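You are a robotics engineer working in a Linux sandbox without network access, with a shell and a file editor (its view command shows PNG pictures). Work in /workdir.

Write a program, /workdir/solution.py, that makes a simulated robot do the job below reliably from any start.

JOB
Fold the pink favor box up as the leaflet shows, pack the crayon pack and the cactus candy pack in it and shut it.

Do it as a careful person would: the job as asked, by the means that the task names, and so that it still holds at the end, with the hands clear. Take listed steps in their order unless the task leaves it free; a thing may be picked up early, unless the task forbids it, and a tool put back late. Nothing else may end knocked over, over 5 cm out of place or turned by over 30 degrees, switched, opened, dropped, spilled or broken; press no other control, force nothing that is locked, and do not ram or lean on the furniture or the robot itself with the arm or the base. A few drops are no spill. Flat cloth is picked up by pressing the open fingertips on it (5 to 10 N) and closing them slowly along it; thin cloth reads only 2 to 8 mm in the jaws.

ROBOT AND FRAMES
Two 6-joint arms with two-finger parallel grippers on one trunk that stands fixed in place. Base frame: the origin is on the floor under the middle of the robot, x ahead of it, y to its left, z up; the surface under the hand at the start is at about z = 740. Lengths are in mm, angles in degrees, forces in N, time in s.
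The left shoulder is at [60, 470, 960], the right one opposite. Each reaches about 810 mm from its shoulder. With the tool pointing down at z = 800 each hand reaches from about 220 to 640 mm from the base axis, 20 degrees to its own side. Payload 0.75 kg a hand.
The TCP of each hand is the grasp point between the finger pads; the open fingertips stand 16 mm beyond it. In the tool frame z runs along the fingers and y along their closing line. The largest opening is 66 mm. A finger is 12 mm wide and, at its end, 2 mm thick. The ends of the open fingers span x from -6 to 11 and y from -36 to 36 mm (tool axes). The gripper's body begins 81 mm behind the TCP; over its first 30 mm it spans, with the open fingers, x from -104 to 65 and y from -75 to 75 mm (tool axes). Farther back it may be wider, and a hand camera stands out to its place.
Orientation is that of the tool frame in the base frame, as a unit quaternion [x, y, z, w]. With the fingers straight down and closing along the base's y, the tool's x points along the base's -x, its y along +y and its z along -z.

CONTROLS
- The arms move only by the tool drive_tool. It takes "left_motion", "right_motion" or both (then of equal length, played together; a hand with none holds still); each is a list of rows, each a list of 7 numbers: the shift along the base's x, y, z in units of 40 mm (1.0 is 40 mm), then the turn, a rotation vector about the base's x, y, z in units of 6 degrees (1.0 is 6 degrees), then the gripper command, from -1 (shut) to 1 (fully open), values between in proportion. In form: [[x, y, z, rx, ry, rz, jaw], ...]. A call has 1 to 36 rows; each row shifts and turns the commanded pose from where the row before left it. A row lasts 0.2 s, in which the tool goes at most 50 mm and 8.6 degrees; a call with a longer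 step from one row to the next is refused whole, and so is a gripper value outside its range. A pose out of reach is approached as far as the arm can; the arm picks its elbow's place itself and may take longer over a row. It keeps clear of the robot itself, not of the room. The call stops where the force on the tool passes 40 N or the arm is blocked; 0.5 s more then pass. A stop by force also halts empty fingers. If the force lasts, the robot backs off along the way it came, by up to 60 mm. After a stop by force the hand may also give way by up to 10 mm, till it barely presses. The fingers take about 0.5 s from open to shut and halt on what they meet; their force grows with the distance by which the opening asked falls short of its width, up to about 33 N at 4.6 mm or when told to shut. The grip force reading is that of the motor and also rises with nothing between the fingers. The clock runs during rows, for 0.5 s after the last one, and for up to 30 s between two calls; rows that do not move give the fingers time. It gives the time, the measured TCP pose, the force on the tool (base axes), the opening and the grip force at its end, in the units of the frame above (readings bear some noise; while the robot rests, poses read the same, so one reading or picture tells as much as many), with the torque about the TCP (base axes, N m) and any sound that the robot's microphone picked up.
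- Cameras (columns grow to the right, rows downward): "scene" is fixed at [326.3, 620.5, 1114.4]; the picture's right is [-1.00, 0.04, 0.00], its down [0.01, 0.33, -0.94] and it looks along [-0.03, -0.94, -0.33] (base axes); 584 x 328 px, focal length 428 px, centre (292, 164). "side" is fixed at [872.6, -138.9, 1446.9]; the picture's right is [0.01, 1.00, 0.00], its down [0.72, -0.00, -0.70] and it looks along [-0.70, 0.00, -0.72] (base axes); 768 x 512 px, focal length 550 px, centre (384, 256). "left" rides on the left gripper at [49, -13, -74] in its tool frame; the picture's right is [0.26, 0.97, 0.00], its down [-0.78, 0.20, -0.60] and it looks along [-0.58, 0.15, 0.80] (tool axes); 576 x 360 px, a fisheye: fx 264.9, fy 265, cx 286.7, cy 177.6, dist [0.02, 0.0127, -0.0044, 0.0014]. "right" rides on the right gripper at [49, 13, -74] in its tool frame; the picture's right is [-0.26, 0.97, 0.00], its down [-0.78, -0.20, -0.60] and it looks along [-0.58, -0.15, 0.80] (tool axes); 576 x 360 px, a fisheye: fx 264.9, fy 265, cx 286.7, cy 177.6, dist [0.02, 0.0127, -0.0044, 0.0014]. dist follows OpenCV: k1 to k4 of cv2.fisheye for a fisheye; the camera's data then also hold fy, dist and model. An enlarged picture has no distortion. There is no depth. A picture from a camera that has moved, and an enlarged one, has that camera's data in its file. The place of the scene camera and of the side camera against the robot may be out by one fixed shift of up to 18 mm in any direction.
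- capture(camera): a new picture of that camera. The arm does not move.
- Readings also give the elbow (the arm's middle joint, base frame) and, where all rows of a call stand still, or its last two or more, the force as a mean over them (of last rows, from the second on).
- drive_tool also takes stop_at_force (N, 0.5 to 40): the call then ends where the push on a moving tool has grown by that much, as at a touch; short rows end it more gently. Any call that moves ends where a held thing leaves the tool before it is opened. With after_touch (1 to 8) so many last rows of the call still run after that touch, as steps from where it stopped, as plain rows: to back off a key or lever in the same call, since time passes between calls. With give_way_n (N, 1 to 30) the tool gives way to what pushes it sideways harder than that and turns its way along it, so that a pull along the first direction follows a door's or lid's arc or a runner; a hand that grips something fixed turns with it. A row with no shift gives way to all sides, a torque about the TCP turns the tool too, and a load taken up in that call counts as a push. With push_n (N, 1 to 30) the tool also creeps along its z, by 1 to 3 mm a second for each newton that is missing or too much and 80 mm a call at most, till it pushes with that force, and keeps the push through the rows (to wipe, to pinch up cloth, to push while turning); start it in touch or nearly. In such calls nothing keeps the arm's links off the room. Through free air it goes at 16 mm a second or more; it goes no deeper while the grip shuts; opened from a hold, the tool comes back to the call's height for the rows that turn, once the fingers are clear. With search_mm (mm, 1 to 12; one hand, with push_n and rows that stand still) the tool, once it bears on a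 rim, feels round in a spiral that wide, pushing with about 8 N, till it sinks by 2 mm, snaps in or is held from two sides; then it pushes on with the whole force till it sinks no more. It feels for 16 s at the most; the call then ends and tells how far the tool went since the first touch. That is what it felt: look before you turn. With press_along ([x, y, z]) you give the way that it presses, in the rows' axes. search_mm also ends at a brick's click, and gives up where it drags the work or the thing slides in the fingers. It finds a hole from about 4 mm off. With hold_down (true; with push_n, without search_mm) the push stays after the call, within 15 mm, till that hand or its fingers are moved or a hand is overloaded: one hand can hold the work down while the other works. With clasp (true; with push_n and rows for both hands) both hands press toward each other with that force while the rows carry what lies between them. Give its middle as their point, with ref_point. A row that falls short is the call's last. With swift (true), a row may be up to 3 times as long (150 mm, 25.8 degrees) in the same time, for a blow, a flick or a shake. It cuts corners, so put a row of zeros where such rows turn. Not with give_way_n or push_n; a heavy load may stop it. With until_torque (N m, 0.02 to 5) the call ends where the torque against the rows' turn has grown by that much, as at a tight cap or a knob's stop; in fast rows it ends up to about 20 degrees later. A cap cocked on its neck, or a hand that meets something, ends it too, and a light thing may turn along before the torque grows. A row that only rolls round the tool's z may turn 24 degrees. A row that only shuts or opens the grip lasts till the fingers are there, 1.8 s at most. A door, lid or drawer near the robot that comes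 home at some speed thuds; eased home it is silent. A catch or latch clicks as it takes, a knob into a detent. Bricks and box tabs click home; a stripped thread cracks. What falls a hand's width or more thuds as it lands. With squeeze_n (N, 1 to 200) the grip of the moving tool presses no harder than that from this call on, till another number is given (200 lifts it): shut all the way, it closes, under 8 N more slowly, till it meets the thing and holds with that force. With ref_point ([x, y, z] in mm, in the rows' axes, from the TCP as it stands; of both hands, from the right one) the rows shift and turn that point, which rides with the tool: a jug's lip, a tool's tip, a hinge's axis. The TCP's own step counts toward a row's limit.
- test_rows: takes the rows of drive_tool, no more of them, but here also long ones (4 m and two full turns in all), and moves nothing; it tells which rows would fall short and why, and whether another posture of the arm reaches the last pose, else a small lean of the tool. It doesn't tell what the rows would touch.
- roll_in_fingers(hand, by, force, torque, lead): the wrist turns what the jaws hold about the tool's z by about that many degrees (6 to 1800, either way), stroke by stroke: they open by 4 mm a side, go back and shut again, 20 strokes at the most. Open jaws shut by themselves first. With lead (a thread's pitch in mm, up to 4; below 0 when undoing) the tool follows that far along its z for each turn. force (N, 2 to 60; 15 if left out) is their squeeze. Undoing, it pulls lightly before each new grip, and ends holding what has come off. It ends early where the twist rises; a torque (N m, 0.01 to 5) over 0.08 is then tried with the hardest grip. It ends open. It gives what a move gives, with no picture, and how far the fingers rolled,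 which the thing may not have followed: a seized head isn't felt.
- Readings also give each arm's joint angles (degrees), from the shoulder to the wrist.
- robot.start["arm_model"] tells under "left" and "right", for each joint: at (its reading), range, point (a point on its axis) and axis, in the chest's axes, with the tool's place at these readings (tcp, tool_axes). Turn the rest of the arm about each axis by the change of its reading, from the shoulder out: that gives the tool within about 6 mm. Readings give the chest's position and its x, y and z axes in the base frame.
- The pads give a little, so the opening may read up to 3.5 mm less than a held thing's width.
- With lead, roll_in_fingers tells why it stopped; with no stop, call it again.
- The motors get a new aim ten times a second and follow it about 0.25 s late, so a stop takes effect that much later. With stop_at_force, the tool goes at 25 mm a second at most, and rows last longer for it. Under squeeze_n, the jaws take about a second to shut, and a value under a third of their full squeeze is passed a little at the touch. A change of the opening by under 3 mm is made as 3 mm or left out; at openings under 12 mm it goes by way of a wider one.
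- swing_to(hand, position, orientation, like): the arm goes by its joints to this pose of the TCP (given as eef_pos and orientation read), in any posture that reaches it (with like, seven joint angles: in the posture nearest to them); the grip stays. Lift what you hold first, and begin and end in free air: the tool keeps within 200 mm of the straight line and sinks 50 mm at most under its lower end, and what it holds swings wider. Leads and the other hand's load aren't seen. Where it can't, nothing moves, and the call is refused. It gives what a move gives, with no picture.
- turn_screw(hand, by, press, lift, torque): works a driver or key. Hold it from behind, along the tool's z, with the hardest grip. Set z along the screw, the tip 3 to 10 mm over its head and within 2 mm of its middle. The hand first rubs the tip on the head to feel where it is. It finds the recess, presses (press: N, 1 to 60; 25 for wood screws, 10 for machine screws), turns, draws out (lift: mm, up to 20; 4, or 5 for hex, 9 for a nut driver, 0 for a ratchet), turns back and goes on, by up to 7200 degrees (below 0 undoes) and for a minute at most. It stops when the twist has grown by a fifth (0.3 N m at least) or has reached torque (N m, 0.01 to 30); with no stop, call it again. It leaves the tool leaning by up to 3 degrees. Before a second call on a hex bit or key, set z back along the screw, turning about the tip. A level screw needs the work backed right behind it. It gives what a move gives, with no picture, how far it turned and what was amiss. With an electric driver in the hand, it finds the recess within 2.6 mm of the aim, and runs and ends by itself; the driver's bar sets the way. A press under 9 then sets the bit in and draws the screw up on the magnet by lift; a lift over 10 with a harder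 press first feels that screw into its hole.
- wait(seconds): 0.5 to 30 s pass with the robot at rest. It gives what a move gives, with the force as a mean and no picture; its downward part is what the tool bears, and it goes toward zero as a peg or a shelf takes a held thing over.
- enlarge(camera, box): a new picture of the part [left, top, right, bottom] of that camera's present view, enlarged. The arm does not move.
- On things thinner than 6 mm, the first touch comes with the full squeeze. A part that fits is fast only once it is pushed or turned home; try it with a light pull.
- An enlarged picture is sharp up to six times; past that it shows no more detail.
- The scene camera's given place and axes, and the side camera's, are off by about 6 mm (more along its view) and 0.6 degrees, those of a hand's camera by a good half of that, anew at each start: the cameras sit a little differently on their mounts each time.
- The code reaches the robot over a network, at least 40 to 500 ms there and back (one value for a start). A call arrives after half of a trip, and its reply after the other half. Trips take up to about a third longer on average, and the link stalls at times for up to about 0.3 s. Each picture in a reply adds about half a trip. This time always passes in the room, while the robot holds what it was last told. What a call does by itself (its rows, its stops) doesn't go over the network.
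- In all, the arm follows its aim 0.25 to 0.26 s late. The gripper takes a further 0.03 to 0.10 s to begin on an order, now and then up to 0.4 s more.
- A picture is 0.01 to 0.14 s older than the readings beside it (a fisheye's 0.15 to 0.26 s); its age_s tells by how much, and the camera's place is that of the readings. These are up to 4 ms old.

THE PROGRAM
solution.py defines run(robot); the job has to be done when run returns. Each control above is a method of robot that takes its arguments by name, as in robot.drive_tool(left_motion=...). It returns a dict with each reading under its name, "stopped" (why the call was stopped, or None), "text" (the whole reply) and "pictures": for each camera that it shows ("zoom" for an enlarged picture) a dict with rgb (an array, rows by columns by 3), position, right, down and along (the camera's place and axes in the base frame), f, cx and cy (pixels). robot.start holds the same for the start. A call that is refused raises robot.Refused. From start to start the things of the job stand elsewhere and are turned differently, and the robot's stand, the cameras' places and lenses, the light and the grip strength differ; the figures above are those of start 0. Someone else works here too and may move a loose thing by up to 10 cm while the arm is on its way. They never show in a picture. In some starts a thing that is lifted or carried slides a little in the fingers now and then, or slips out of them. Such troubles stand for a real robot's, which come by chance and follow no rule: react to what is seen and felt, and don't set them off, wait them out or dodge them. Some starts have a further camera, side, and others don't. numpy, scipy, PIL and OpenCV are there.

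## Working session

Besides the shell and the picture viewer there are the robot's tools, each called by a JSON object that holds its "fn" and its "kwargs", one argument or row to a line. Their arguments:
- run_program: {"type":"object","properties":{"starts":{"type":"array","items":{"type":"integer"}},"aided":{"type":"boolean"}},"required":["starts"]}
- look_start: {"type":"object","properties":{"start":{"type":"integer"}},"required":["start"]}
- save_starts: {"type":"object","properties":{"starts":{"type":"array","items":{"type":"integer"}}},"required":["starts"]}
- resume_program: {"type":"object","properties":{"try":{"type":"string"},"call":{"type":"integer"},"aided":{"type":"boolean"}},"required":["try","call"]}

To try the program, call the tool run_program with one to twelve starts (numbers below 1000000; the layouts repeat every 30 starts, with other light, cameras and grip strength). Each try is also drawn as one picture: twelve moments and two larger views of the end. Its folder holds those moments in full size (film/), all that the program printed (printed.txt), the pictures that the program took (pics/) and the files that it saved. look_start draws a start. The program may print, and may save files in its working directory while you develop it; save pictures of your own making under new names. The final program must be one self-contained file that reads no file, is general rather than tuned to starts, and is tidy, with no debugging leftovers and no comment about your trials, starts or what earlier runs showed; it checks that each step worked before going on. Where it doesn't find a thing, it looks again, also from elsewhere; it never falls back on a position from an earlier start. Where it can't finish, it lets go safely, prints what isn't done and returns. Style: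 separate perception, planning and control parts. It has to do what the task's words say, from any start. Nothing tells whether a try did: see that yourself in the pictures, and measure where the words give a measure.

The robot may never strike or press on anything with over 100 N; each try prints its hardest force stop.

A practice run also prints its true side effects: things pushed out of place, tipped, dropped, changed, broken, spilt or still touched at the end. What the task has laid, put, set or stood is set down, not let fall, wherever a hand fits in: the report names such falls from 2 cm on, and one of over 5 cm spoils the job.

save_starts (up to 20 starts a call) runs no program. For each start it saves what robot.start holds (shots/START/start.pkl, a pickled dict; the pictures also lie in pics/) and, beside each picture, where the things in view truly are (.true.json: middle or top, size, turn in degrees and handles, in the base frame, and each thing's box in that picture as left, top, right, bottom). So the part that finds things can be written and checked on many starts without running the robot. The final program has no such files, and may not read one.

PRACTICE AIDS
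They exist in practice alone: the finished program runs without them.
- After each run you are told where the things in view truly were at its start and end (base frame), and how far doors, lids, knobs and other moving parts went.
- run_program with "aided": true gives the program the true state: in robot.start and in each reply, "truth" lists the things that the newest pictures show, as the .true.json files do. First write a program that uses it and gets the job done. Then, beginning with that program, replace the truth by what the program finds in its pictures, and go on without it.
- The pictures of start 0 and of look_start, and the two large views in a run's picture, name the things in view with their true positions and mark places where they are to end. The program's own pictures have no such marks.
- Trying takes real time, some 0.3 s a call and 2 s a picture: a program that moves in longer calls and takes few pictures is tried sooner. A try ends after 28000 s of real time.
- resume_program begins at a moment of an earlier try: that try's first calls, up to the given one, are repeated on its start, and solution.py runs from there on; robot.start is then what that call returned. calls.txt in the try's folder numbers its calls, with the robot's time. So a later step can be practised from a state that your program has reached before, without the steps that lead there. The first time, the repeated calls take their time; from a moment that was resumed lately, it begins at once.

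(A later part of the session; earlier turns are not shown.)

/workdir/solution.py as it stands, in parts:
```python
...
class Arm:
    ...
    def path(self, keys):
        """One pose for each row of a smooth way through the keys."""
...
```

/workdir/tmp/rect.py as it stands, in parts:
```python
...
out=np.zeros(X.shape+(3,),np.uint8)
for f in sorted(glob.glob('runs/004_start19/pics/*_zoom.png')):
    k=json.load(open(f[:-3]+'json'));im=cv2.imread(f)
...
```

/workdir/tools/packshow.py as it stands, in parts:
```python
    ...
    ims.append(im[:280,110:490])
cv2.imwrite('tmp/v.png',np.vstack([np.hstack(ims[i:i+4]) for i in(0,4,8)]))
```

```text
truly, at the start (base frame, mm): pink favor box middle [289.0, -124.0, 741.0], turned -95.0 degrees; crayon pack middle [339.0, 176.0, 749.0], turned 153.0 degrees; pink favor box inside top [293.0, -125.0, 743.0], turned -95.0 degrees; cactus candy pack middle [393.0, -337.0, 750.0], turned -49.0 degrees; pink favor box left wall top middle [300.0, 22.0, 741.0], turned to 0.0 degrees (shut 90.0, open 0.0); pink favor box left inner wall middle [303.0, 52.0, 741.0], turned to 0.0 degrees (shut 90.0, open 0.0); pink favor box left outer wall middle [298.0, -9.0, 741.0], turned to -0.0 degrees (shut 90.0, open 0.0); pink favor box left front ear middle [215.0, -8.0, 741.0], turned to -0.0 degrees (shut 90.0, open 0.0); pink favor box left back ear middle [380.0, -22.0, 741.0], turned to 0.0 degrees (shut 90.0, open 0.0); pink favor box right lid wing middle [448.0, -235.0, 741.0], turned to 0.0 degrees (shut 90.0, open 0.0); pink favor box front wall middle [205.0, -118.0, 741.0], turned to 0.0 degrees (shut 90.0, open 0.0); pink favor box back wall middle [373.0, -131.0, 741.0], turned to -0.0 degrees (shut 90.0, open 0.0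); pink favor box right back ear middle [362.0, -240.0, 741.0], turned to 0.0 degrees (shut 90.0, open 0.0); pink favor box left lid wing middle [464.0, -41.0, 741.0], turned to 0.0 degrees (shut 90.0, open 0.0); pink favor box right inner wall middle [275.0, -301.0, 741.0], turned to 0.0 degrees (shut 90.0, open 0.0); pink favor box right wall top middle [277.0, -271.0, 741.0], turned to 0.0 degrees (shut 90.0, open 0.0)
truly, at the end (base frame, mm): pink favor box middle [379.0, 0.0, 741.0], turned -88.0 degrees; crayon pack middle [378.0, 33.0, 752.0], turned -179.0 degrees; pink favor box inside top [383.0, 0.0, 743.0], turned -88.0 degrees; cactus candy pack middle [381.0, -29.0, 753.0], turned 1.0 degrees; pink favor box right wall top middle [382.0, -85.0, 796.0], turned to 93.0 degrees (shut 90.0, open 0.0); pink favor box left wall top middle [377.0, 85.0, 796.0], turned to 92.4 degrees (shut 90.0, open 0.0); pink favor box right outer wall middle [382.0, -88.0, 769.0], turned to 89.5 degrees (shut 90.0, open 0.0); pink favor box left outer wall middle [376.0, 89.0, 769.0], turned to 89.5 degrees (shut 90.0, open 0.0); pink favor box right front ear middle [350.0, -86.0, 768.0], turned to 89.5 degrees (shut 90.0, open 0.0); pink favor box right inner wall middle [382.0, -81.0, 769.0], turned to 86.3 degrees (shut 90.0, open 0.0); pink favor box left inner wall middle [377.0, 82.0, 769.0], turned to 86.8 degrees (shut 90.0, open 0.0); pink favor box left front ear middle [345.0, 84.0, 768.0], turned to 89.5 degrees (shut 90.0, open 0.0); pink favor box right lid wing middle [382.0, -72.0, 775.0], turned to 103.3 degrees (shut 90.0, open 0.0); pink favor box right back ear middle [413.0, -84.0, 767.0], turned to 89.5 degrees (shut 90.0, open 0.0); pink favor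 box left back ear middle [408.0, 86.0, 767.0], turned to 89.5 degrees (shut 90.0, open 0.0); pink favor box left lid wing middle [377.0, 73.0, 775.0], turned to 103.3 degrees (shut 90.0, open 0.0)
truly, parts that move: pink favor box left wall top turns from 90 (shut) to 0 (open) degrees: 0 at the start, 0 to 97.8 on the way, 92.4 at the end; pink favor box left inner wall turns from 90 (shut) to 0 (open) degrees: 0 at the start, 0 to 107.5 on the way, 86.8 at the end; pink favor box left outer wall turns from 90 (shut) to 0 (open) degrees: -0 at the start, -0 to 90.6 on the way, 89.5 at the end; pink favor box left front ear turns from 90 (shut) to 0 (open) degrees: -0 at the start, -18.8 to 172 on the way, 89.5 at the end; pink favor box left back ear turns from 90 (shut) to 0 (open) degrees: 0 at the start, 0 to 172 on the way, 89.5 at the end; pink favor box right lid wing turns from 90 (shut) to 0 (open) degrees: 0 at the start, 0 to 172 on the way, 103.3 at the end; pink favor box front wall turns from 90 (shut) to 0 (open) degrees: 0 at the start, 0 to 143.1 on the way, 89.2 at the end; pink favor box back wall turns from 90 (shut) to 0 (open) degrees: -0 at the start, -0 to 95 on the way, 91.2 at the end

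start 73: the program ran to its end; ended at 662 s after 418 calls; force stops 0; side effects: none; picture: runs/073_start73/film.png
truly, at the start (base frame, mm): pink favor box middle [367.0, -9.0, 741.0], turned -90.0 degrees; crayon pack middle [596.0, 360.0, 749.0], turned -68.0 degrees; pink favor box inside top [371.0, -9.0, 743.0], turned -90.0 degrees; cactus candy pack middle [293.0, -302.0, 750.0], turned -113.0 degrees; pink favor box right outer wall middle [368.0, -125.0, 741.0], turned to -0.0 degrees (shut 90.0, open 0.0); pink favor box right front ear middle [285.0, -119.0, 741.0], turned to -0.0 degrees (shut 90.0, open 0.0); pink favor box right wall top middle [368.0, -156.0, 741.0], turned to 0.0 degrees (shut 90.0, open 0.0); pink favor box right inner wall middle [368.0, -186.0, 741.0], turned to 0.0 degrees (shut 90.0, open 0.0); pink favor box front wall middle [284.0, -9.0, 741.0], turned to 0.0 degrees (shut 90.0, open 0.0); pink favor box right back ear middle [451.0, -118.0, 741.0], turned to 0.0 degrees (shut 90.0, open 0.0); pink favor box back wall middle [452.0, -8.0, 741.0], turned to -0.0 degrees (shut 90.0, open 0.0); pink favor box right lid wing middle [535.0, -105.0, 741.0], turned to 0.0 degrees (shut 90.0, open 0.0); pink favor box left front ear middle [284.0, 101.0, 741.0], turned to -0.0 degrees (shut 90.0, open 0.0); pink favor box left outer wall middle [367.0, 107.0, 741.0], turned to -0.0 degrees (shut 90.0, open 0.0); pink favor box lid middle [534.0, -8.0, 741.0], turned to -0.0 degrees (shut 90.0, open 0.0); pink favor box left back ear middle [449.0, 102.0, 741.0], turned to 0.0 degrees (shut 90.0, open 0.0)
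truly, at the end (base frame, mm): pink favor box middle [378.0, -5.0, 741.0], turned -89.0 degrees; crayon pack middle [376.0, 24.0, 752.0], turned -179.0 degrees; pink favor box inside top [382.0, -5.0, 743.0], turned -89.0 degrees; cactus candy pack middle [378.0, -35.0, 753.0], turned -179.0 degrees; pink favor box left wall top middle [376.0, 80.0, 796.0], turned to 92.7 degrees (shut 90.0, open 0.0); pink favor box right wall top middle [380.0, -90.0, 796.0], turned to 93.6 degrees (shut 90.0, open 0.0); pink favor box left outer wall middle [375.0, 83.0, 769.0], turned to 89.5 degrees (shut 90.0, open 0.0); pink favor box right outer wall middle [380.0, -94.0, 769.0], turned to 89.5 degrees (shut 90.0, open 0.0); pink favor box right front ear middle [348.0, -91.0, 768.0], turned to 89.5 degrees (shut 90.0, open 0.0); pink favor box left inner wall middle [376.0, 76.0, 769.0], turned to 86.5 degrees (shut 90.0, open 0.0); pink favor box left front ear middle [344.0, 79.0, 768.0], turned to 89.5 degrees (shut 90.0, open 0.0); pink favor box right inner wall middle [380.0, -86.0, 769.0], turned to 85.6 degrees (shut 90.0, open 0.0); pink favor box left back ear middle [407.0, 81.0, 767.0], turned to 89.5 degrees (shut 90.0, open 0.0); pink favor box left lid wing middle [376.0, 67.0, 775.0], turned to 103.3 degrees (shut 90.0, open 0.0); pink favor box right lid wing middle [380.0, -77.0, 775.0], turned to 103.3 degrees (shut 90.0, open 0.0); pink favor box right back ear middle [411.0, -89.0, 767.0], turned to 89.6 degrees (shut 90.0, open 0.0)
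truly, parts that move: pink favor box right outer wall turns from 90 (shut) to 0 (open) degrees: -0 at the start, -0 to 90.9 on the way, 89.5 at the end; pink favor box right front ear turns from 90 (shut) to 0 (open) degrees: -0 at the start, -58.3 to 172 on the way, 89.5 at the end; pink favor box right wall top turns from 90 (shut) to 0 (open) degrees: 0 at the start, 0 to 98 on the way, 93.6 at the end; pink favor box right inner wall turns from 90 (shut) to 0 (open) degrees: 0 at the start, 0 to 109.4 on the way, 85.6 at the end; pink favor box front wall turns from 90 (shut) to 0 (open) degrees: 0 at the start, 0 to 154.8 on the way, 89.2 at the end; pink favor box right back ear turns from 90 (shut) to 0 (open) degrees: 0 at the start, 0 to 172 on the way, 89.6 at the end; pink favor box back wall turns from 90 (shut) to 0 (open) degrees: -0 at the start, -0 to 93.4 on the way, 91.3 at the end; pink favor box right lid wing turns from 90 (shut) to 0 (open) degrees: 0 at the start, 0 to 172 on the way, 103.3 at the end

start 74: the program ran to its end; ended at 705 s after 419 calls; force stops 0; side effects: none; picture: runs/073_start74/film.png
truly, at the start (base frame, mm): pink favor box middle [350.0, -52.0, 741.0], turned -129.0 degrees; crayon pack middle [540.0, 237.0, 749.0], turned 146.0 degrees; pink favor box inside top [353.0, -55.0, 743.0], turned -129.0 degrees; cactus candy pack middle [335.0, -287.0, 750.0], turned 41.0 degrees; pink favor box right back ear middle [346.0, -190.0, 741.0], turned to 0.0 degrees (shut 90.0, open 0.0); pink favor box right outer wall middle [277.0, -143.0, 741.0], turned to -0.0 degrees (shut 90.0, open 0.0); pink favor box right wall top middle [258.0, -167.0, 741.0], turned to 0.0 degrees (shut 90.0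, open 0.0); pink favor box right inner wall middle [239.0, -190.0, 741.0], turned to 0.0 degrees (shut 90.0, open 0.0); pink favor box left front ear middle [355.0, 85.0, 741.0], turned to -0.0 degrees (shut 90.0, open 0.0); pink favor box back wall middle [416.0, -105.0, 741.0], turned to -0.0 degrees (shut 90.0, open 0.0); pink favor box right front ear middle [217.0, -86.0, 741.0], turned to -0.0 degrees (shut 90.0, open 0.0); pink favor box right lid wing middle [420.0, -233.0, 741.0], turned to 0.0 degrees (shut 90.0, open 0.0); pink favor box left outer wall middle [423.0, 38.0, 741.0], turned to -0.0 degrees (shut 90.0, open 0.0); pink favor box front wall middle [285.0, 0.0, 741.0], turned to 0.0 degrees (shut 90.0, open 0.0); pink favor box left wall top middle [442.0, 62.0, 741.0], turned to 0.0 degrees (shut 90.0, open 0.0); pink favor box left inner wall middle [461.0, 86.0, 741.0], turned to 0.0 degrees (shut 90.0, open 0.0)
truly, at the end (base frame, mm): pink favor box middle [380.0, -7.0, 741.0], turned -82.0 degrees; crayon pack middle [379.0, 24.0, 752.0], turned -172.0 degrees; pink favor box inside top [384.0, -6.0, 743.0], turned -82.0 degrees; cactus candy pack middle [382.0, -39.0, 753.0], turned 7.0 degrees; pink favor box right wall top middle [392.0, -91.0, 796.0], turned to 93.6 degrees (shut 90.0, open 0.0); pink favor box left wall top middle [367.0, 78.0, 796.0], turned to 92.4 degrees (shut 90.0, open 0.0); pink favor box right front ear middle [360.0, -96.0, 768.0], turned to 89.5 degrees (shut 90.0, open 0.0); pink favor box right outer wall middle [393.0, -94.0, 769.0], turned to 89.5 degrees (shut 90.0, open 0.0); pink favor box left outer wall middle [367.0, 81.0, 769.0], turned to 89.5 degrees (shut 90.0, open 0.0); pink favor box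 left back ear middle [398.0, 82.0, 767.0], turned to 89.5 degrees (shut 90.0, open 0.0); pink favor box right inner wall middle [392.0, -87.0, 769.0], turned to 85.6 degrees (shut 90.0, open 0.0); pink favor box left inner wall middle [368.0, 74.0, 769.0], turned to 86.8 degrees (shut 90.0, open 0.0); pink favor box right lid wing middle [390.0, -78.0, 775.0], turned to 103.3 degrees (shut 90.0, open 0.0); pink favor box left lid wing middle [369.0, 65.0, 775.0], turned to 103.3 degrees (shut 90.0, open 0.0); pink favor box left front ear middle [336.0, 73.0, 768.0], turned to 89.5 degrees (shut 90.0, open 0.0); pink favor box right back ear middle [423.0, -86.0, 767.0], turned to 89.5 degrees (shut 90.0, open 0.0)
truly, parts that move: pink favor box right back ear turns from 90 (shut) to 0 (open) degrees: 0 at the start, 0 to 172 on the way, 89.5 at the end; pink favor box right outer wall turns from 90 (shut) to 0 (open) degrees: -0 at the start, -0 to 90.7 on the way, 89.5 at the end; pink favor box right wall top turns from 90 (shut) to 0 (open) degrees: 0 at the start, 0 to 98.6 on the way, 93.6 at the end; pink favor box right inner wall turns from 90 (shut) to 0 (open) degrees: 0 at the start, 0 to 109.1 on the way, 85.6 at the end; pink favor box left front ear turns from 90 (shut) to 0 (open) degrees: -0 at the start, -42.4 to 172 on the way, 89.5 at the end; pink favor box back wall turns from 90 (shut) to 0 (open) degrees: -0 at the start, -0 to 94.2 on the way, 91.3 at the end; pink favor box right front ear turns from 90 (shut) to 0 (open) degrees: -0 at the start, -42.4 to 172 on the way, 89.5 at the end; pink favor box right lid wing turns from 90 (shut) to 0 (open) degrees: 0 at the start, 0 to 172 on the way, 103.3 at the end

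start 75: the program ran to its end; ended at 716 s after 395 calls; force stops 0; side effects: none; picture: runs/073_start75/film.png
truly, at the start (base frame, mm): pink favor box middle [387.0, 31.0, 741.0], turned -64.0 degrees; crayon pack middle [362.0, 348.0, 749.0], turned 52.0 degrees; pink favor box inside top [391.0, 32.0, 743.0], turned -64.0 degrees; cactus candy pack middle [468.0, -226.0, 750.0], turned 151.0 degrees; pink favor box left back ear middle [414.0, 165.0, 741.0], turned to 0.0 degrees (shut 90.0, open 0.0); pink favor box left lid wing middle [496.0, 191.0, 741.0], turned to 0.0 degrees (shut 90.0, open 0.0); pink favor box front wall middle [312.0, -6.0, 741.0], turned to 0.0 degrees (shut 90.0, open 0.0); pink favor box left inner wall middle [311.0, 190.0, 741.0], turned to 0.0 degrees (shut 90.0, open 0.0); pink favor box right front ear middle [360.0, -104.0, 741.0], turned to -0.0 degrees (shut 90.0, open 0.0); pink favor box left wall top middle [324.0, 163.0, 741.0], turned to 0.0 degrees (shut 90.0, open 0.0); pink favor box left outer wall middle [337.0, 135.0, 741.0], turned to -0.0 degrees (shut 90.0, open 0.0); pink favor box lid middle [537.0, 103.0, 741.0], turned to -0.0 degrees (shut 90.0, open 0.0); pink favor box back wall middle [463.0, 67.0, 741.0], turned to -0.0 degrees (shut 90.0, open 0.0); pink favor box right outer wall middle [437.0, -74.0, 741.0], turned to -0.0 degrees (shut 90.0, open 0.0); pink favor box left front ear middle [265.0, 94.0, 741.0], turned to -0.0 degrees (shut 90.0, open 0.0); pink favor box right wall top middle [451.0, -102.0, 741.0], turned to 0.0 degrees (shut 90.0, open 0.0)
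truly, at the end (base frame, mm): pink favor box middle [373.0, 2.0, 741.0], turned -89.0 degrees; crayon pack middle [372.0, 34.0, 752.0], turned 0.0 degrees; pink favor box inside top [377.0, 2.0, 743.0], turned -89.0 degrees; cactus candy pack middle [373.0, -30.0, 753.0], turned -180.0 degrees; pink favor box right wall top middle [374.0, -83.0, 796.0], turned to 93.5 degrees (shut 90.0, open 0.0); pink favor box left wall top middle [372.0, 87.0, 796.0], turned to 91.5 degrees (shut 90.0, open 0.0); pink favor box right outer wall middle [374.0, -87.0, 769.0], turned to 89.5 degrees (shut 90.0, open 0.0); pink favor box left outer wall middle [372.0, 90.0, 769.0], turned to 89.5 degrees (shut 90.0, open 0.0); pink favor box right front ear middle [342.0, -84.0, 768.0], turned to 89.5 degrees (shut 90.0, open 0.0); pink favor box right inner wall middle [374.0, -80.0, 769.0], turned to 85.7 degrees (shut 90.0, open 0.0); pink favor box left front ear middle [340.0, 86.0, 768.0], turned to 89.5 degrees (shut 90.0, open 0.0); pink favor box right back ear middle [405.0, -83.0, 767.0], turned to 89.5 degrees (shut 90.0, open 0.0); pink favor box right lid wing middle [374.0, -71.0, 775.0], turned to 103.3 degrees (shut 90.0, open 0.0); pink favor box left inner wall middle [372.0, 83.0, 769.0], turned to 87.7 degrees (shut 90.0, open 0.0); pink favor box left lid wing middle [372.0, 74.0, 775.0], turned to 103.3 degrees (shut 90.0, open 0.0); pink favor box left back ear middle [403.0, 87.0, 767.0], turned to 89.5 degrees (shut 90.0, open 0.0)
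truly, parts that move: pink favor box left back ear turns from 90 (shut) to 0 (open) degrees: 0 at the start, 0 to 172 on the way, 89.5 at the end; pink favor box left lid wing turns from 90 (shut) to 0 (open) degrees: 0 at the start, 0 to 172 on the way, 103.3 at the end; pink favor box front wall turns from 90 (shut) to 0 (open) degrees: 0 at the start, 0 to 148.3 on the way, 89.3 at the end; pink favor box left inner wall turns from 90 (shut) to 0 (open) degrees: 0 at the start, 0 to 111.3 on the way, 87.7 at the end; pink favor box right front ear turns from 90 (shut) to 0 (open) degrees: -0 at the start, -33.8 to 172 on the way, 89.5 at the end; pink favor box left wall top turns from 90 (shut) to 0 (open) degrees: 0 at the start, 0 to 98.1 on the way, 91.5 at the end; pink favor box left outer wall turns from 90 (shut) to 0 (open) degrees: -0 at the start, -0 to 90.5 on the way, 89.5 at the end; pink favor box lid turns from 90 (shut) to 0 (open) degrees: -0 at the start, -3 to 91.3 on the way, 91.3 at the end

start 76: the program ran to its end; ended at 701 s after 419 calls; force stops 0; side effects: none; picture: runs/073_start76/film.png
truly, at the start (base frame, mm): pink favor box middle [329.0, 38.0, 741.0], turned -72.0 degrees; crayon pack middle [374.0, 352.0, 749.0], turned 144.0 degrees; pink favor box inside top [333.0, 39.0, 743.0], turned -72.0 degrees; cactus candy pack middle [377.0, -245.0, 750.0], turned 93.0 degrees; pink favor box left back ear middle [373.0, 168.0, 741.0], turned to 0.0 degrees (shut 90.0, open 0.0); pink favor box left wall top middle [283.0, 177.0, 741.0], turned to 0.0 degrees (shut 90.0, open 0.0); pink favor box left inner wall middle [273.0, 206.0, 741.0], turned to 0.0 degrees (shut 90.0, open 0.0); pink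 favor box left outer wall middle [293.0, 148.0, 741.0], turned to -0.0 degrees (shut 90.0, open 0.0); pink favor box left lid wing middle [458.0, 183.0, 741.0], turned to 0.0 degrees (shut 90.0, open 0.0); pink favor box back wall middle [409.0, 64.0, 741.0], turned to -0.0 degrees (shut 90.0, open 0.0); pink favor box right wall top middle [376.0, -102.0, 741.0], turned to 0.0 degrees (shut 90.0, open 0.0); pink favor box right front ear middle [286.0, -92.0, 741.0], turned to -0.0 degrees (shut 90.0, open 0.0); pink favor box right inner wall middle [385.0, -130.0, 741.0], turned to 0.0 degrees (shut 90.0, open 0.0); pink favor box right outer wall middle [366.0, -72.0, 741.0], turned to -0.0 degrees (shut 90.0, open 0.0); pink favor box left front ear middle [216.0, 116.0, 741.0], turned to -0.0 degrees (shut 90.0, open 0.0); pink favor box lid middle [487.0, 91.0, 741.0], turned to -0.0 degrees (shut 90.0, open 0.0)
truly, at the end (base frame, mm): pink favor box middle [373.0, -3.0, 741.0], turned -89.0 degrees; crayon pack middle [372.0, 30.0, 752.0], turned -180.0 degrees; pink favor box inside top [377.0, -3.0, 743.0], turned -89.0 degrees; cactus candy pack middle [374.0, -34.0, 753.0], turned 180.0 degrees; pink favor box right wall top middle [375.0, -88.0, 796.0], turned to 93.6 degrees (shut 90.0, open 0.0); pink favor box left wall top middle [372.0, 82.0, 796.0], turned to 91.8 degrees (shut 90.0, open 0.0); pink favor box right outer wall middle [375.0, -92.0, 769.0], turned to 89.5 degrees (shut 90.0, open 0.0); pink favor box left outer wall middle [372.0, 85.0, 769.0], turned to 89.5 degrees (shut 90.0, open 0.0); pink favor box right front ear middle [343.0, -89.0, 768.0], turned to 89.5 degrees (shut 90.0, open 0.0); pink favor box right inner wall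 middle [375.0, -84.0, 769.0], turned to 85.7 degrees (shut 90.0, open 0.0); pink favor box right lid wing middle [375.0, -75.0, 775.0], turned to 103.3 degrees (shut 90.0, open 0.0); pink favor box right back ear middle [406.0, -88.0, 767.0], turned to 89.5 degrees (shut 90.0, open 0.0); pink favor box left front ear middle [340.0, 81.0, 768.0], turned to 89.5 degrees (shut 90.0, open 0.0); pink favor box left inner wall middle [372.0, 78.0, 769.0], turned to 87.5 degrees (shut 90.0, open 0.0); pink favor box left back ear middle [403.0, 83.0, 767.0], turned to 89.5 degrees (shut 90.0, open 0.0); pink favor box left lid wing middle [372.0, 69.0, 775.0], turned to 103.3 degrees (shut 90.0, open 0.0)
truly, parts that move: pink favor box left back ear turns from 90 (shut) to 0 (open) degrees: 0 at the start, 0 to 172 on the way, 89.5 at the end; pink favor box left wall top turns from 90 (shut) to 0 (open) degrees: 0 at the start, 0 to 98.1 on the way, 91.8 at the end; pink favor box left inner wall turns from 90 (shut) to 0 (open) degrees: 0 at the start, 0 to 110.5 on the way, 87.5 at the end; pink favor box left outer wall turns from 90 (shut) to 0 (open) degrees: -0 at the start, -0 to 90.6 on the way, 89.5 at the end; pink favor box left lid wing turns from 90 (shut) to 0 (open) degrees: 0 at the start, 0 to 172 on the way, 103.3 at the end; pink favor box back wall turns from 90 (shut) to 0 (open) degrees: -0 at the start, -0 to 94.2 on the way, 91.2 at the end; pink favor box right wall top turns from 90 (shut) to 0 (open) degrees: 0 at the start, 0 to 98.2 on the way, 93.6 at the end; pink favor box right front ear turns from 90 (shut) to 0 (open) degrees: -0 at the start, -13.5 to 172 on the way, 89.5 at the end

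start 77: the program ran to its end; ended at 732 s after 399 calls; force stops 0; side effects: none; picture: runs/073_start77/film.png
truly, at the start (base frame, mm): pink favor box middle [339.0, -15.0, 741.0], turned -123.0 degrees; crayon pack middle [413.0, 227.0, 749.0], turned 138.0 degrees; pink favor box inside top [343.0, -18.0, 743.0], turned -123.0 degrees; cactus candy pack middle [372.0, -355.0, 750.0], turned -174.0 degrees; pink favor box left front ear middle [329.0, 122.0, 741.0], turned to -0.0 degrees (shut 90.0, open 0.0); pink favor box right back ear middle [349.0, -152.0, 741.0], turned to 0.0 degrees (shut 90.0, open 0.0); pink favor box right lid wing middle [427.0, -188.0, 741.0], turned to 0.0 degrees (shut 90.0, open 0.0); pink favor box left outer wall middle [402.0, 82.0, 741.0], turned to -0.0 degrees (shut 90.0, open 0.0); pink favor box left wall top middle [419.0, 108.0, 741.0], turned to 0.0 degrees (shut 90.0, open 0.0); pink favor box left inner wall middle [435.0, 133.0, 741.0], turned to 0.0 degrees (shut 90.0, open 0.0); pink favor box front wall middle [269.0, 30.0, 741.0], turned to 0.0 degrees (shut 90.0, open 0.0); pink favor box right wall top middle [260.0, -139.0, 741.0], turned to 0.0 degrees (shut 90.0, open 0.0); pink favor box right outer wall middle [276.0, -113.0, 741.0], turned to -0.0 degrees (shut 90.0, open 0.0); pink favor box right inner wall middle [243.0, -164.0, 741.0], turned to 0.0 degrees (shut 90.0, open 0.0); pink favor box back wall middle [410.0, -61.0, 741.0], turned to -0.0 degrees (shut 90.0, open 0.0); pink favor box lid middle [479.0, -106.0, 741.0], turned to -0.0 degrees (shut 90.0, open 0.0)
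truly, at the end (base frame, mm): pink favor box middle [365.0, -11.0, 741.0], turned -92.0 degrees; crayon pack middle [367.0, 20.0, 752.0], turned 177.0 degrees; pink favor box inside top [369.0, -11.0, 743.0], turned -92.0 degrees; cactus candy pack middle [372.0, -42.0, 753.0], turned 177.0 degrees; pink favor box right wall top middle [362.0, -96.0, 796.0], turned to 93.6 degrees (shut 90.0, open 0.0); pink favor box left wall top middle [369.0, 74.0, 796.0], turned to 92.0 degrees (shut 90.0, open 0.0); pink favor box right outer wall middle [362.0, -100.0, 769.0], turned to 89.5 degrees (shut 90.0, open 0.0); pink favor box left outer wall middle [369.0, 77.0, 769.0], turned to 89.5 degrees (shut 90.0, open 0.0); pink favor box right inner wall middle [362.0, -92.0, 769.0], turned to 85.7 degrees (shut 90.0, open 0.0); pink favor box right front ear middle [330.0, -95.0, 768.0], turned to 89.5 degrees (shut 90.0, open 0.0); pink favor box left front ear middle [337.0, 75.0, 768.0], turned to 89.5 degrees (shut 90.0, open 0.0); pink favor box right back ear middle [393.0, -97.0, 767.0], turned to 89.5 degrees (shut 90.0, open 0.0); pink favor box right lid wing middle [363.0, -83.0, 775.0], turned to 103.3 degrees (shut 90.0, open 0.0); pink favor box left inner wall middle [369.0, 70.0, 769.0], turned to 87.3 degrees (shut 90.0, open 0.0); pink favor box left lid wing middle [369.0, 61.0, 775.0], turned to 103.3 degrees (shut 90.0, open 0.0); pink favor box left back ear middle [400.0, 73.0, 767.0], turned to 89.5 degrees (shut 90.0, open 0.0)
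truly, parts that move: pink favor box left front ear turns from 90 (shut) to 0 (open) degrees: -0 at the start, -27.9 to 172 on the way, 89.5 at the end; pink favor box right back ear turns from 90 (shut) to 0 (open) degrees: 0 at the start, 0 to 172 on the way, 89.5 at the end; pink favor box right lid wing turns from 90 (shut) to 0 (open) degrees: 0 at the start, 0 to 172 on the way, 103.3 at the end; pink favor box left outer wall turns from 90 (shut) to 0 (open) degrees: -0 at the start, -0 to 90.5 on the way, 89.5 at the end; pink favor box left wall top turns from 90 (shut) to 0 (open) degrees: 0 at the start, 0 to 98.2 on the way, 92 at the end; pink favor box left inner wall turns from 90 (shut) to 0 (open) degrees: 0 at the start, 0 to 110.6 on the way, 87.3 at the end; pink favor box front wall turns from 90 (shut) to 0 (open) degrees: 0 at the start, 0 to 146.9 on the way, 89.3 at the end; pink favor box right wall top turns from 90 (shut) to 0 (open) degrees: 0 at the start, 0 to 98.6 on the way, 93.6 at the end

start 78: the program ran to its end; ended at 607 s after 384 calls; force stops 0; side effects: none; picture: runs/073_start78/film.png
truly, at the start (base frame, mm): pink favor box middle [353.0, -13.0, 741.0], turned -83.0 degrees; crayon pack middle [387.0, 340.0, 749.0], turned -47.0 degrees; pink favor box inside top [357.0, -13.0, 743.0], turned -83.0 degrees; cactus candy pack middle [365.0, -291.0, 750.0], turned -142.0 degrees; pink favor box right front ear middle [286.0, -133.0, 741.0], turned to -0.0 degrees (shut 90.0, open 0.0); pink favor box right outer wall middle [369.0, -128.0, 741.0], turned to -0.0 degrees (shut 90.0, open 0.0); pink favor box right wall top middle [373.0, -159.0, 741.0], turned to 0.0 degrees (shut 90.0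, open 0.0); pink favor box right inner wall middle [377.0, -189.0, 741.0], turned to 0.0 degrees (shut 90.0, open 0.0); pink favor box right back ear middle [450.0, -111.0, 741.0], turned to 0.0 degrees (shut 90.0, open 0.0); pink favor box front wall middle [270.0, -24.0, 741.0], turned to 0.0 degrees (shut 90.0, open 0.0); pink favor box left wall top middle [334.0, 132.0, 741.0], turned to 0.0 degrees (shut 90.0, open 0.0); pink favor box left outer wall middle [338.0, 102.0, 741.0], turned to -0.0 degrees (shut 90.0, open 0.0); pink favor box left inner wall middle [330.0, 163.0, 741.0], turned to 0.0 degrees (shut 90.0, open 0.0); pink favor box back wall middle [437.0, -2.0, 741.0], turned to -0.0 degrees (shut 90.0, open 0.0); pink favor box left front ear middle [257.0, 85.0, 741.0], turned to -0.0 degrees (shut 90.0, open 0.0); pink favor box left back ear middle [421.0, 106.0, 741.0], turned to 0.0 degrees (shut 90.0, open 0.0)
truly, at the end (base frame, mm): pink favor box middle [387.0, 0.0, 741.0], turned -83.0 degrees; crayon pack middle [381.0, 31.0, 752.0], turned 7.0 degrees; pink favor box inside top [391.0, 0.0, 743.0], turned -83.0 degrees; cactus candy pack middle [389.0, -30.0, 753.0], turned -173.0 degrees; pink favor box right wall top middle [398.0, -85.0, 796.0], turned to 93.5 degrees (shut 90.0, open 0.0); pink favor box left wall top middle [377.0, 85.0, 796.0], turned to 91.7 degrees (shut 90.0, open 0.0); pink favor box right front ear middle [366.0, -88.0, 768.0], turned to 89.5 degrees (shut 90.0, open 0.0); pink favor box right outer wall middle [398.0, -88.0, 769.0], turned to 89.5 degrees (shut 90.0, open 0.0); pink favor box left outer wall middle [376.0, 88.0, 769.0], turned to 89.5 degrees (shut 90.0, open 0.0); pink favor box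 left back ear middle [408.0, 88.0, 767.0], turned to 89.5 degrees (shut 90.0, open 0.0); pink favor box right inner wall middle [397.0, -81.0, 769.0], turned to 85.7 degrees (shut 90.0, open 0.0); pink favor box left inner wall middle [377.0, 81.0, 769.0], turned to 87.6 degrees (shut 90.0, open 0.0); pink favor box right lid wing middle [396.0, -72.0, 775.0], turned to 103.3 degrees (shut 90.0, open 0.0); pink favor box left lid wing middle [378.0, 72.0, 775.0], turned to 103.3 degrees (shut 90.0, open 0.0); pink favor box left front ear middle [345.0, 81.0, 768.0], turned to 89.5 degrees (shut 90.0, open 0.0); pink favor box right back ear middle [428.0, -81.0, 767.0], turned to 89.5 degrees (shut 90.0, open 0.0)
truly, parts that move: pink favor box right front ear turns from 90 (shut) to 0 (open) degrees: -0 at the start, -32.4 to 172 on the way, 89.5 at the end; pink favor box right outer wall turns from 90 (shut) to 0 (open) degrees: -0 at the start, -0 to 90.8 on the way, 89.5 at the end; pink favor box right wall top turns from 90 (shut) to 0 (open) degrees: 0 at the start, 0 to 98.6 on the way, 93.5 at the end; pink favor box right inner wall turns from 90 (shut) to 0 (open) degrees: 0 at the start, 0 to 111.2 on the way, 85.7 at the end; pink favor box right back ear turns from 90 (shut) to 0 (open) degrees: 0 at the start, 0 to 172 on the way, 89.5 at the end; pink favor box front wall turns from 90 (shut) to 0 (open) degrees: 0 at the start, 0 to 147.9 on the way, 89.2 at the end; pink favor box left wall top turns from 90 (shut) to 0 (open) degrees: 0 at the start, 0 to 98 on the way, 91.7 at the end; pink favor box left outer wall turns from 90 (shut) to 0 (open) degrees: -0 at the start, -0 to 90.5 on the way, 89.5 at the end
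```

```bash
cd /workdir && cp -r src tmp/src073 && cp solution.py tmp/solution073.py && wc -c runs/073_*/printed.txt; ls runs/073_start71 runs/073_start71/film; python3 - <<'E'
import cv2,glob,os,numpy as np
ims=[]
for r in sorted(glob.glob('runs/073_*')):
    z=sorted(glob.glob(r+'/pics/*_zoom.png'),key=lambda p:int(os.path.basename(p).split('_')[0]))[-1]
    im=cv2.imread(z);h,w=im.shape[:2];im=cv2.resize(im[h//4:h*7//8,w//6:w*3//4],(380,290))
    cv2.putText(im,r[9:],(5,20),0,.6,(0,0,255),2);ims.append(im)
cv2.imwrite('tmp/v.png',np.vstack([np.hstack(ims[i:i+4]) for i in(0,4,8)]))
E
```

```text
0 runs/073_start362/printed.txt
0 runs/073_start409/printed.txt
0 runs/073_start65/printed.txt
0 runs/073_start70/printed.txt
0 runs/073_start71/printed.txt
0 runs/073_start72/printed.txt
0 runs/073_start73/printed.txt
0 runs/073_start74/printed.txt
0 runs/073_start75/printed.txt
0 runs/073_start76/printed.txt
0 runs/073_start77/printed.txt
0 runs/073_start78/printed.txt
0 total
runs/073_start71:
calls.txt
film
film.png
pics
printed.txt
solution.py

runs/073_start71/film:
00_0s.png
01_26s.png
02_54s.png
03_84s.png
04_107s.png
05_142s.png
06_184s.png
07_241s.png
08_304s.png
09_398s.png
10_496s.png
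11_606s.png
```

View /workdir/tmp/v.png

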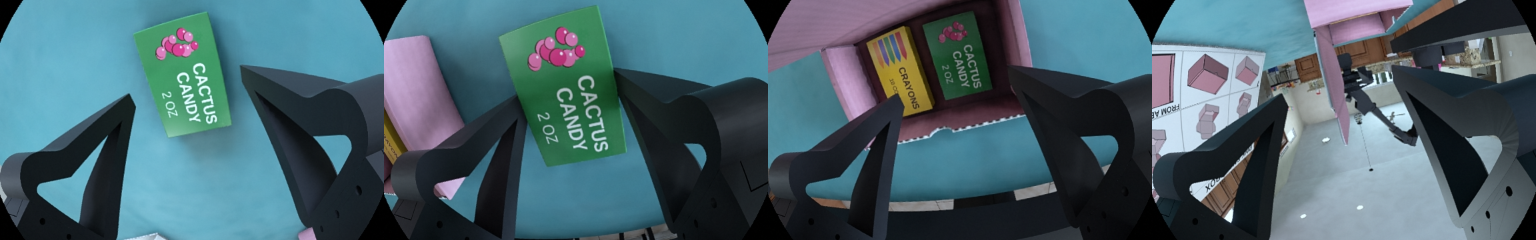

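View /workdir/runs/073_start71/film.png

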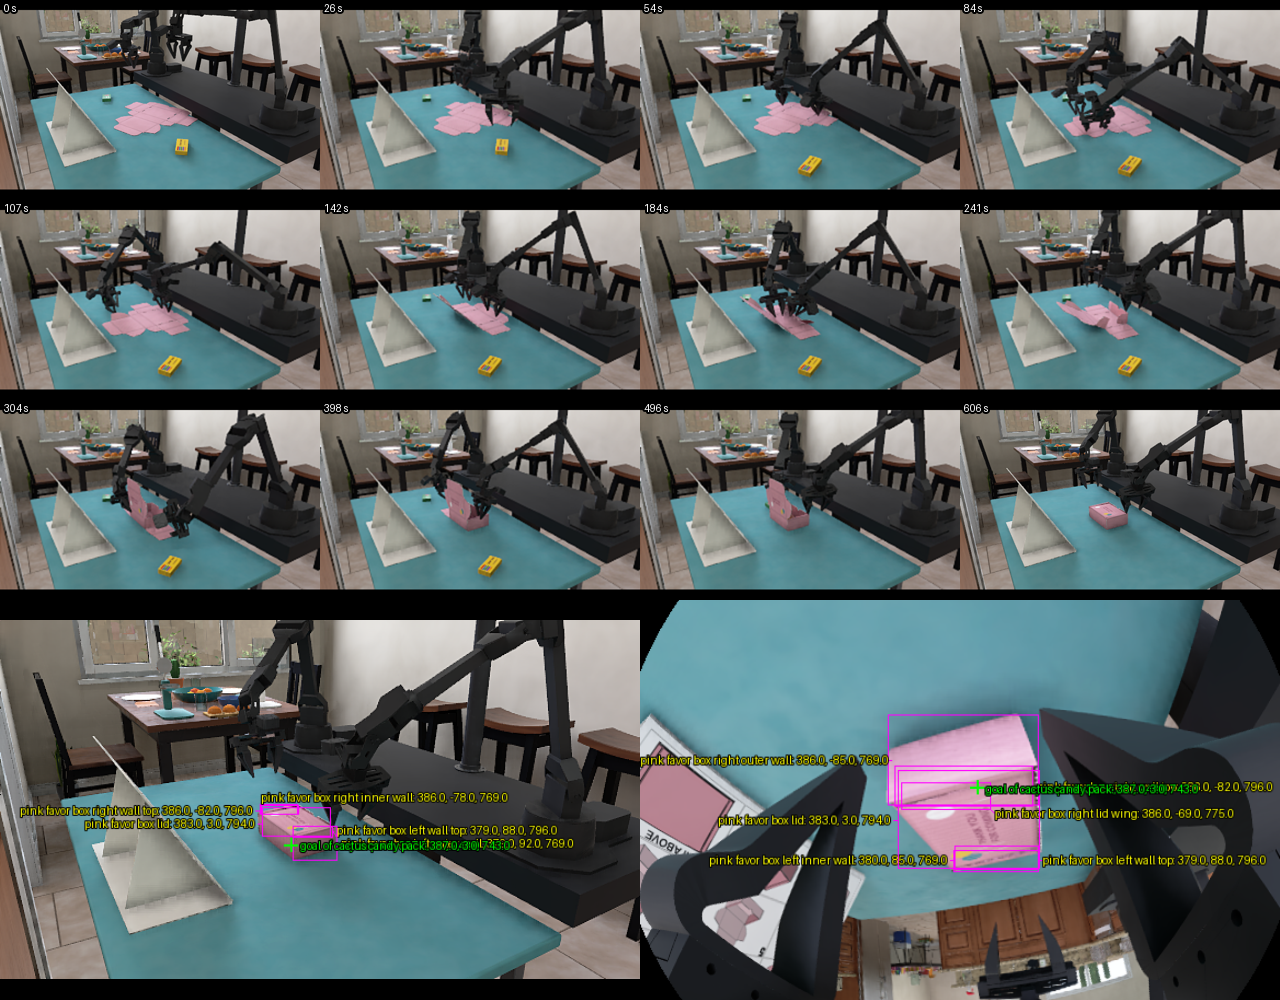

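```bash
cd /workdir && for f in $(grep -l "pack is not in the" runs/*/log.txt); do echo "--- $f"; grep -B4 -A12 "pack is not in the" $f | grep -v "withdraw\|LOOK" | cut -c1-130; done | head -90; python3 - <<'E'
import cv2,glob,os,numpy as np
r='runs/073_start71'
z=sorted(glob.glob(r+'/pics/*_right.png'),key=lambda p:int(os.path.basename(p).split('_')[0]))
ims=[cv2.resize(cv2.imread(p),(384,240)) for p in z[-18:-14]]
cv2.imwrite('tmp/v.png',np.hstack(ims))
E
```

```text
--- runs/059_start3/log.txt
#29 make_room+12 l -13,192,112 e-3,2,-3 | cra=495,389,749,-150,0
#31 pick+20 r 225,147,104 e-5,5,-3 | 
#34 pick+27 r 225,163,35 e-2,-1,0 | cac=315,-297,750,-133,0
#35 pick+28 r 225,164,6 e-2,2,-1 | 
  SETBACK the candy pack is not in the fingers
  !! {'right hand out of reach, approached as far as the arm can': 'row 14 (row 14: joint 6 at its end (1 is at the shoulder); sho
#36 back_off+8 l -10,192,115 e0,0,0 r 127,174,115 e0,0,0 w15.0 | 
  !! {'right hand out of reach, approached as far as the arm can': 'row 10 (row 10: joint 6 at its end (1 is at the shoulder); sho
#37 back_off+8 l -13,198,136 e0,0,0 r 122,174,184 e0,0,0 w29.5 | 
  !! {'right hand out of reach, approached as far as the arm can': 'row 10 (row 10: joint 6 at its end (1 is at the shoulder); sho
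#38 back_off+8 l -13,213,165 e0,0,0 r 117,178,254 e0,0,0 w43.1 | 
  !! {'right hand out of reach, approached as far as the arm can': 'row 10 (row 10: joint 6 at its end (1 is at the shoulder); sho
#39 back_off+8 l -9,245,233 e0,0,0 r 115,178,327 e0,0,0 w57.2 | 
END t=88 real=80 
--- runs/061_start4/log.txt
#287 pick+28 l 133,374,6 e-1,0,-1 w45.6 | cra=501,386,749,-150,0
  !! {'stopped': 'stopped in row 6 (left hand): the held thing left the tool; the commanded pose is now the measured one'}
#289 pack+5 l -10,187,31 e5,-3,9 | cra=485,364,749,-153,0
  SETBACK the crayon pack is not in the fingers
END t=557 real=702 
--- runs/061_start5/log.txt
#319 pick+28 r 161,381,9 e2,1,2 w49.6 | 
  !! {'stopped': 'stopped in row 8 (right hand): the held thing left the tool; the commanded pose is now the measured one'}
#321 pack+5 r -12,189,26 e3,-1,4 | cac=471,-341,750,-26,0
  SETBACK the candy pack is not in the fingers
END t=578 real=726 
--- runs/062_start2/log.txt
#34 pick+27 r -192,174,37 e-1,-1,0 | 
#36 pick+32 r -192,170,7 e-3,-2,0 w49.3 | cac=308,-285,750,107,0
  !! {'stopped': 'stopped in row 7 (right hand): the held thing left the tool; the commanded pose is now the measured one'}
#38 make_room+10 r -84,357,24 e0,-1,2 | cac=362,-314,750,120,0
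  SETBACK the candy pack is not in the fingers
#39 back_off+9 l 97,162,120 e1,-2,5 | 
#40 back_off+9 r -111,155,116 e2,2,1 | 
== 1 make_room call 43 t=68 real=72
#44 pick+27 r -192,194,108 e2,2,1 | 
#46 pick+27 r -167,246,105 e-1,-1,-2 | 
#49 pick+27 r -165,229,37 e0,-2,0 | 
#51 pick+32 r -165,225,6 e0,-1,-1 w49.3 | cac=360,-315,750,120,0
#52 make_room+10 r -85,357,21 e-1,-2,-1 w49.3 | cac=501,-379,763,150,1
#53 make_room+12 r -113,154,114 e0,1,-1 | cac=503,-381,750,151,0
== 2 straighten call 53 t=88 real=90
#54 slide+19 l 2,117,58 e2,2,-2 r -1,116,58 e-1,1,-2 | 
--- runs/063_start17/log.txt
#34 pick+27 r 215,266,37 e0,0,0 | 
#36 pick+32 r 211,269,7 e-1,1,0 w49.3 | 
  !! {'stopped': 'stopped in row 10 (right hand): the held thing left the tool; the commanded pose is now the measured one'}
#38 make_room+10 r 332,229,20 e1,0,-2 w11.5 | cac=440,-374,750,164,0
  SETBACK the candy pack is not in the fingers
#39 back_off+9 l -109,154,119 e2,0,4 | 
#40 back_off+9 r 96,165,121 e2,-1,6 | 
== 1 make_room call 43 t=70 real=98
#44 pick+27 r 197,281,110 e-1,1,3 | 
#46 pick+27 r 259,253,106 e-1,1,-1 | 
#48 pick+27 r 276,249,37 e0,2,0 | 
#50 pick+32 r 279,246,7 e1,0,0 w49.3 | 
#51 make_room+10 r 330,229,20 e-2,1,-2 w49.3 | cac=494,-387,764,150,1
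#52 make_room+12 r 95,165,115 e1,-1,0 | cac=497,-387,750,150,0
== 2 straighten call 52 t=92 real=125
#53 slide+19 l 0,115,61 e0,0,1 r 2,118,59 e2,3,-1 | 
--- runs/063_start6/log.txt
#33 pick+27 r 61,230,37 e-2,-1,0 | 
#35 pick+32 r 56,231,6 e-2,0,-1 w49.0 | 
  !! {'stopped': 'stopped in row 11 (right hand): the held thing left the tool; the commanded pose is now the measured one'}
#37 make_room+10 r 158,281,23 e-1,-1,1 | cac=416,-360,750,-134,0
  SETBACK the candy pack is not in the fingers
#38 back_off+9 l 95,170,121 e1,-3,6 | 
#39 back_off+9 r 6,196,115 e1,-1,0 | 
== 1 make_room call 42 t=76 real=93
== 2 straighten call 42 t=76 real=93
#43 slide+19 l 2,116,62 e2,1,2 r 2,119,61 e2,4,1 | 
#48 slide+19 l -1,114,55 e-1,-1,-3 r 2,115,60 e3,1,0 | 
#49 slide+20 l 1,112,19 e1,-3,7 r 1,116,12 e1,1,0 | 
#50 slide+21 l -1,117,2 e-1,2,-2 r 0,115,3 e0,0,0 | 
#51 slide+26 l 95,257,1 e-4,4,-3 r 46,-19,3 e1,10,0 F-8,12,18 | box=317,-3,3
#52 slide+28 l 100,260,1 e-4,3,-3 r 46,-23,3 e3,12,0 | box=318,0,2
--- runs/066_start44/log.txt
#271 pick+32 l 122,370,6 e-1,0,-1 w45.6 | 
  !! {'stopped': 'stopped in row 8 (left hand): the held thing left the tool; the commanded pose is now the measured one'}
#273 pack+6 l -11,189,28 e4,-1,6 | cra=451,340,749,-158,0
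  SETBACK the crayon pack is not in the fingers
== 10 pack call 281 t=526 real=673
#282 pick+27 l 121,368,110 e0,-2,1 | 
#284 pick+27 l 84,321,110 e2,1,1 | 
#287 pick+27 l 80,321,36 e-1,0,-1 | 
#289 pick+32 l 83,320,6 e0,-2,-1 w45.6 | cra=452,338,749,-158,0
#290 pack+6 l -15,189,23 e0,-1,1 w45.6 | cra=356,206,767,-179,1
#294 pack+9 l 3,29,80 e0,0,2 w45.6 | cra=377,48,823,-179,0
#295 pack+11 l 3,30,9 e0,1,0 w45.6 | cra=376,49,753,-179,1
```

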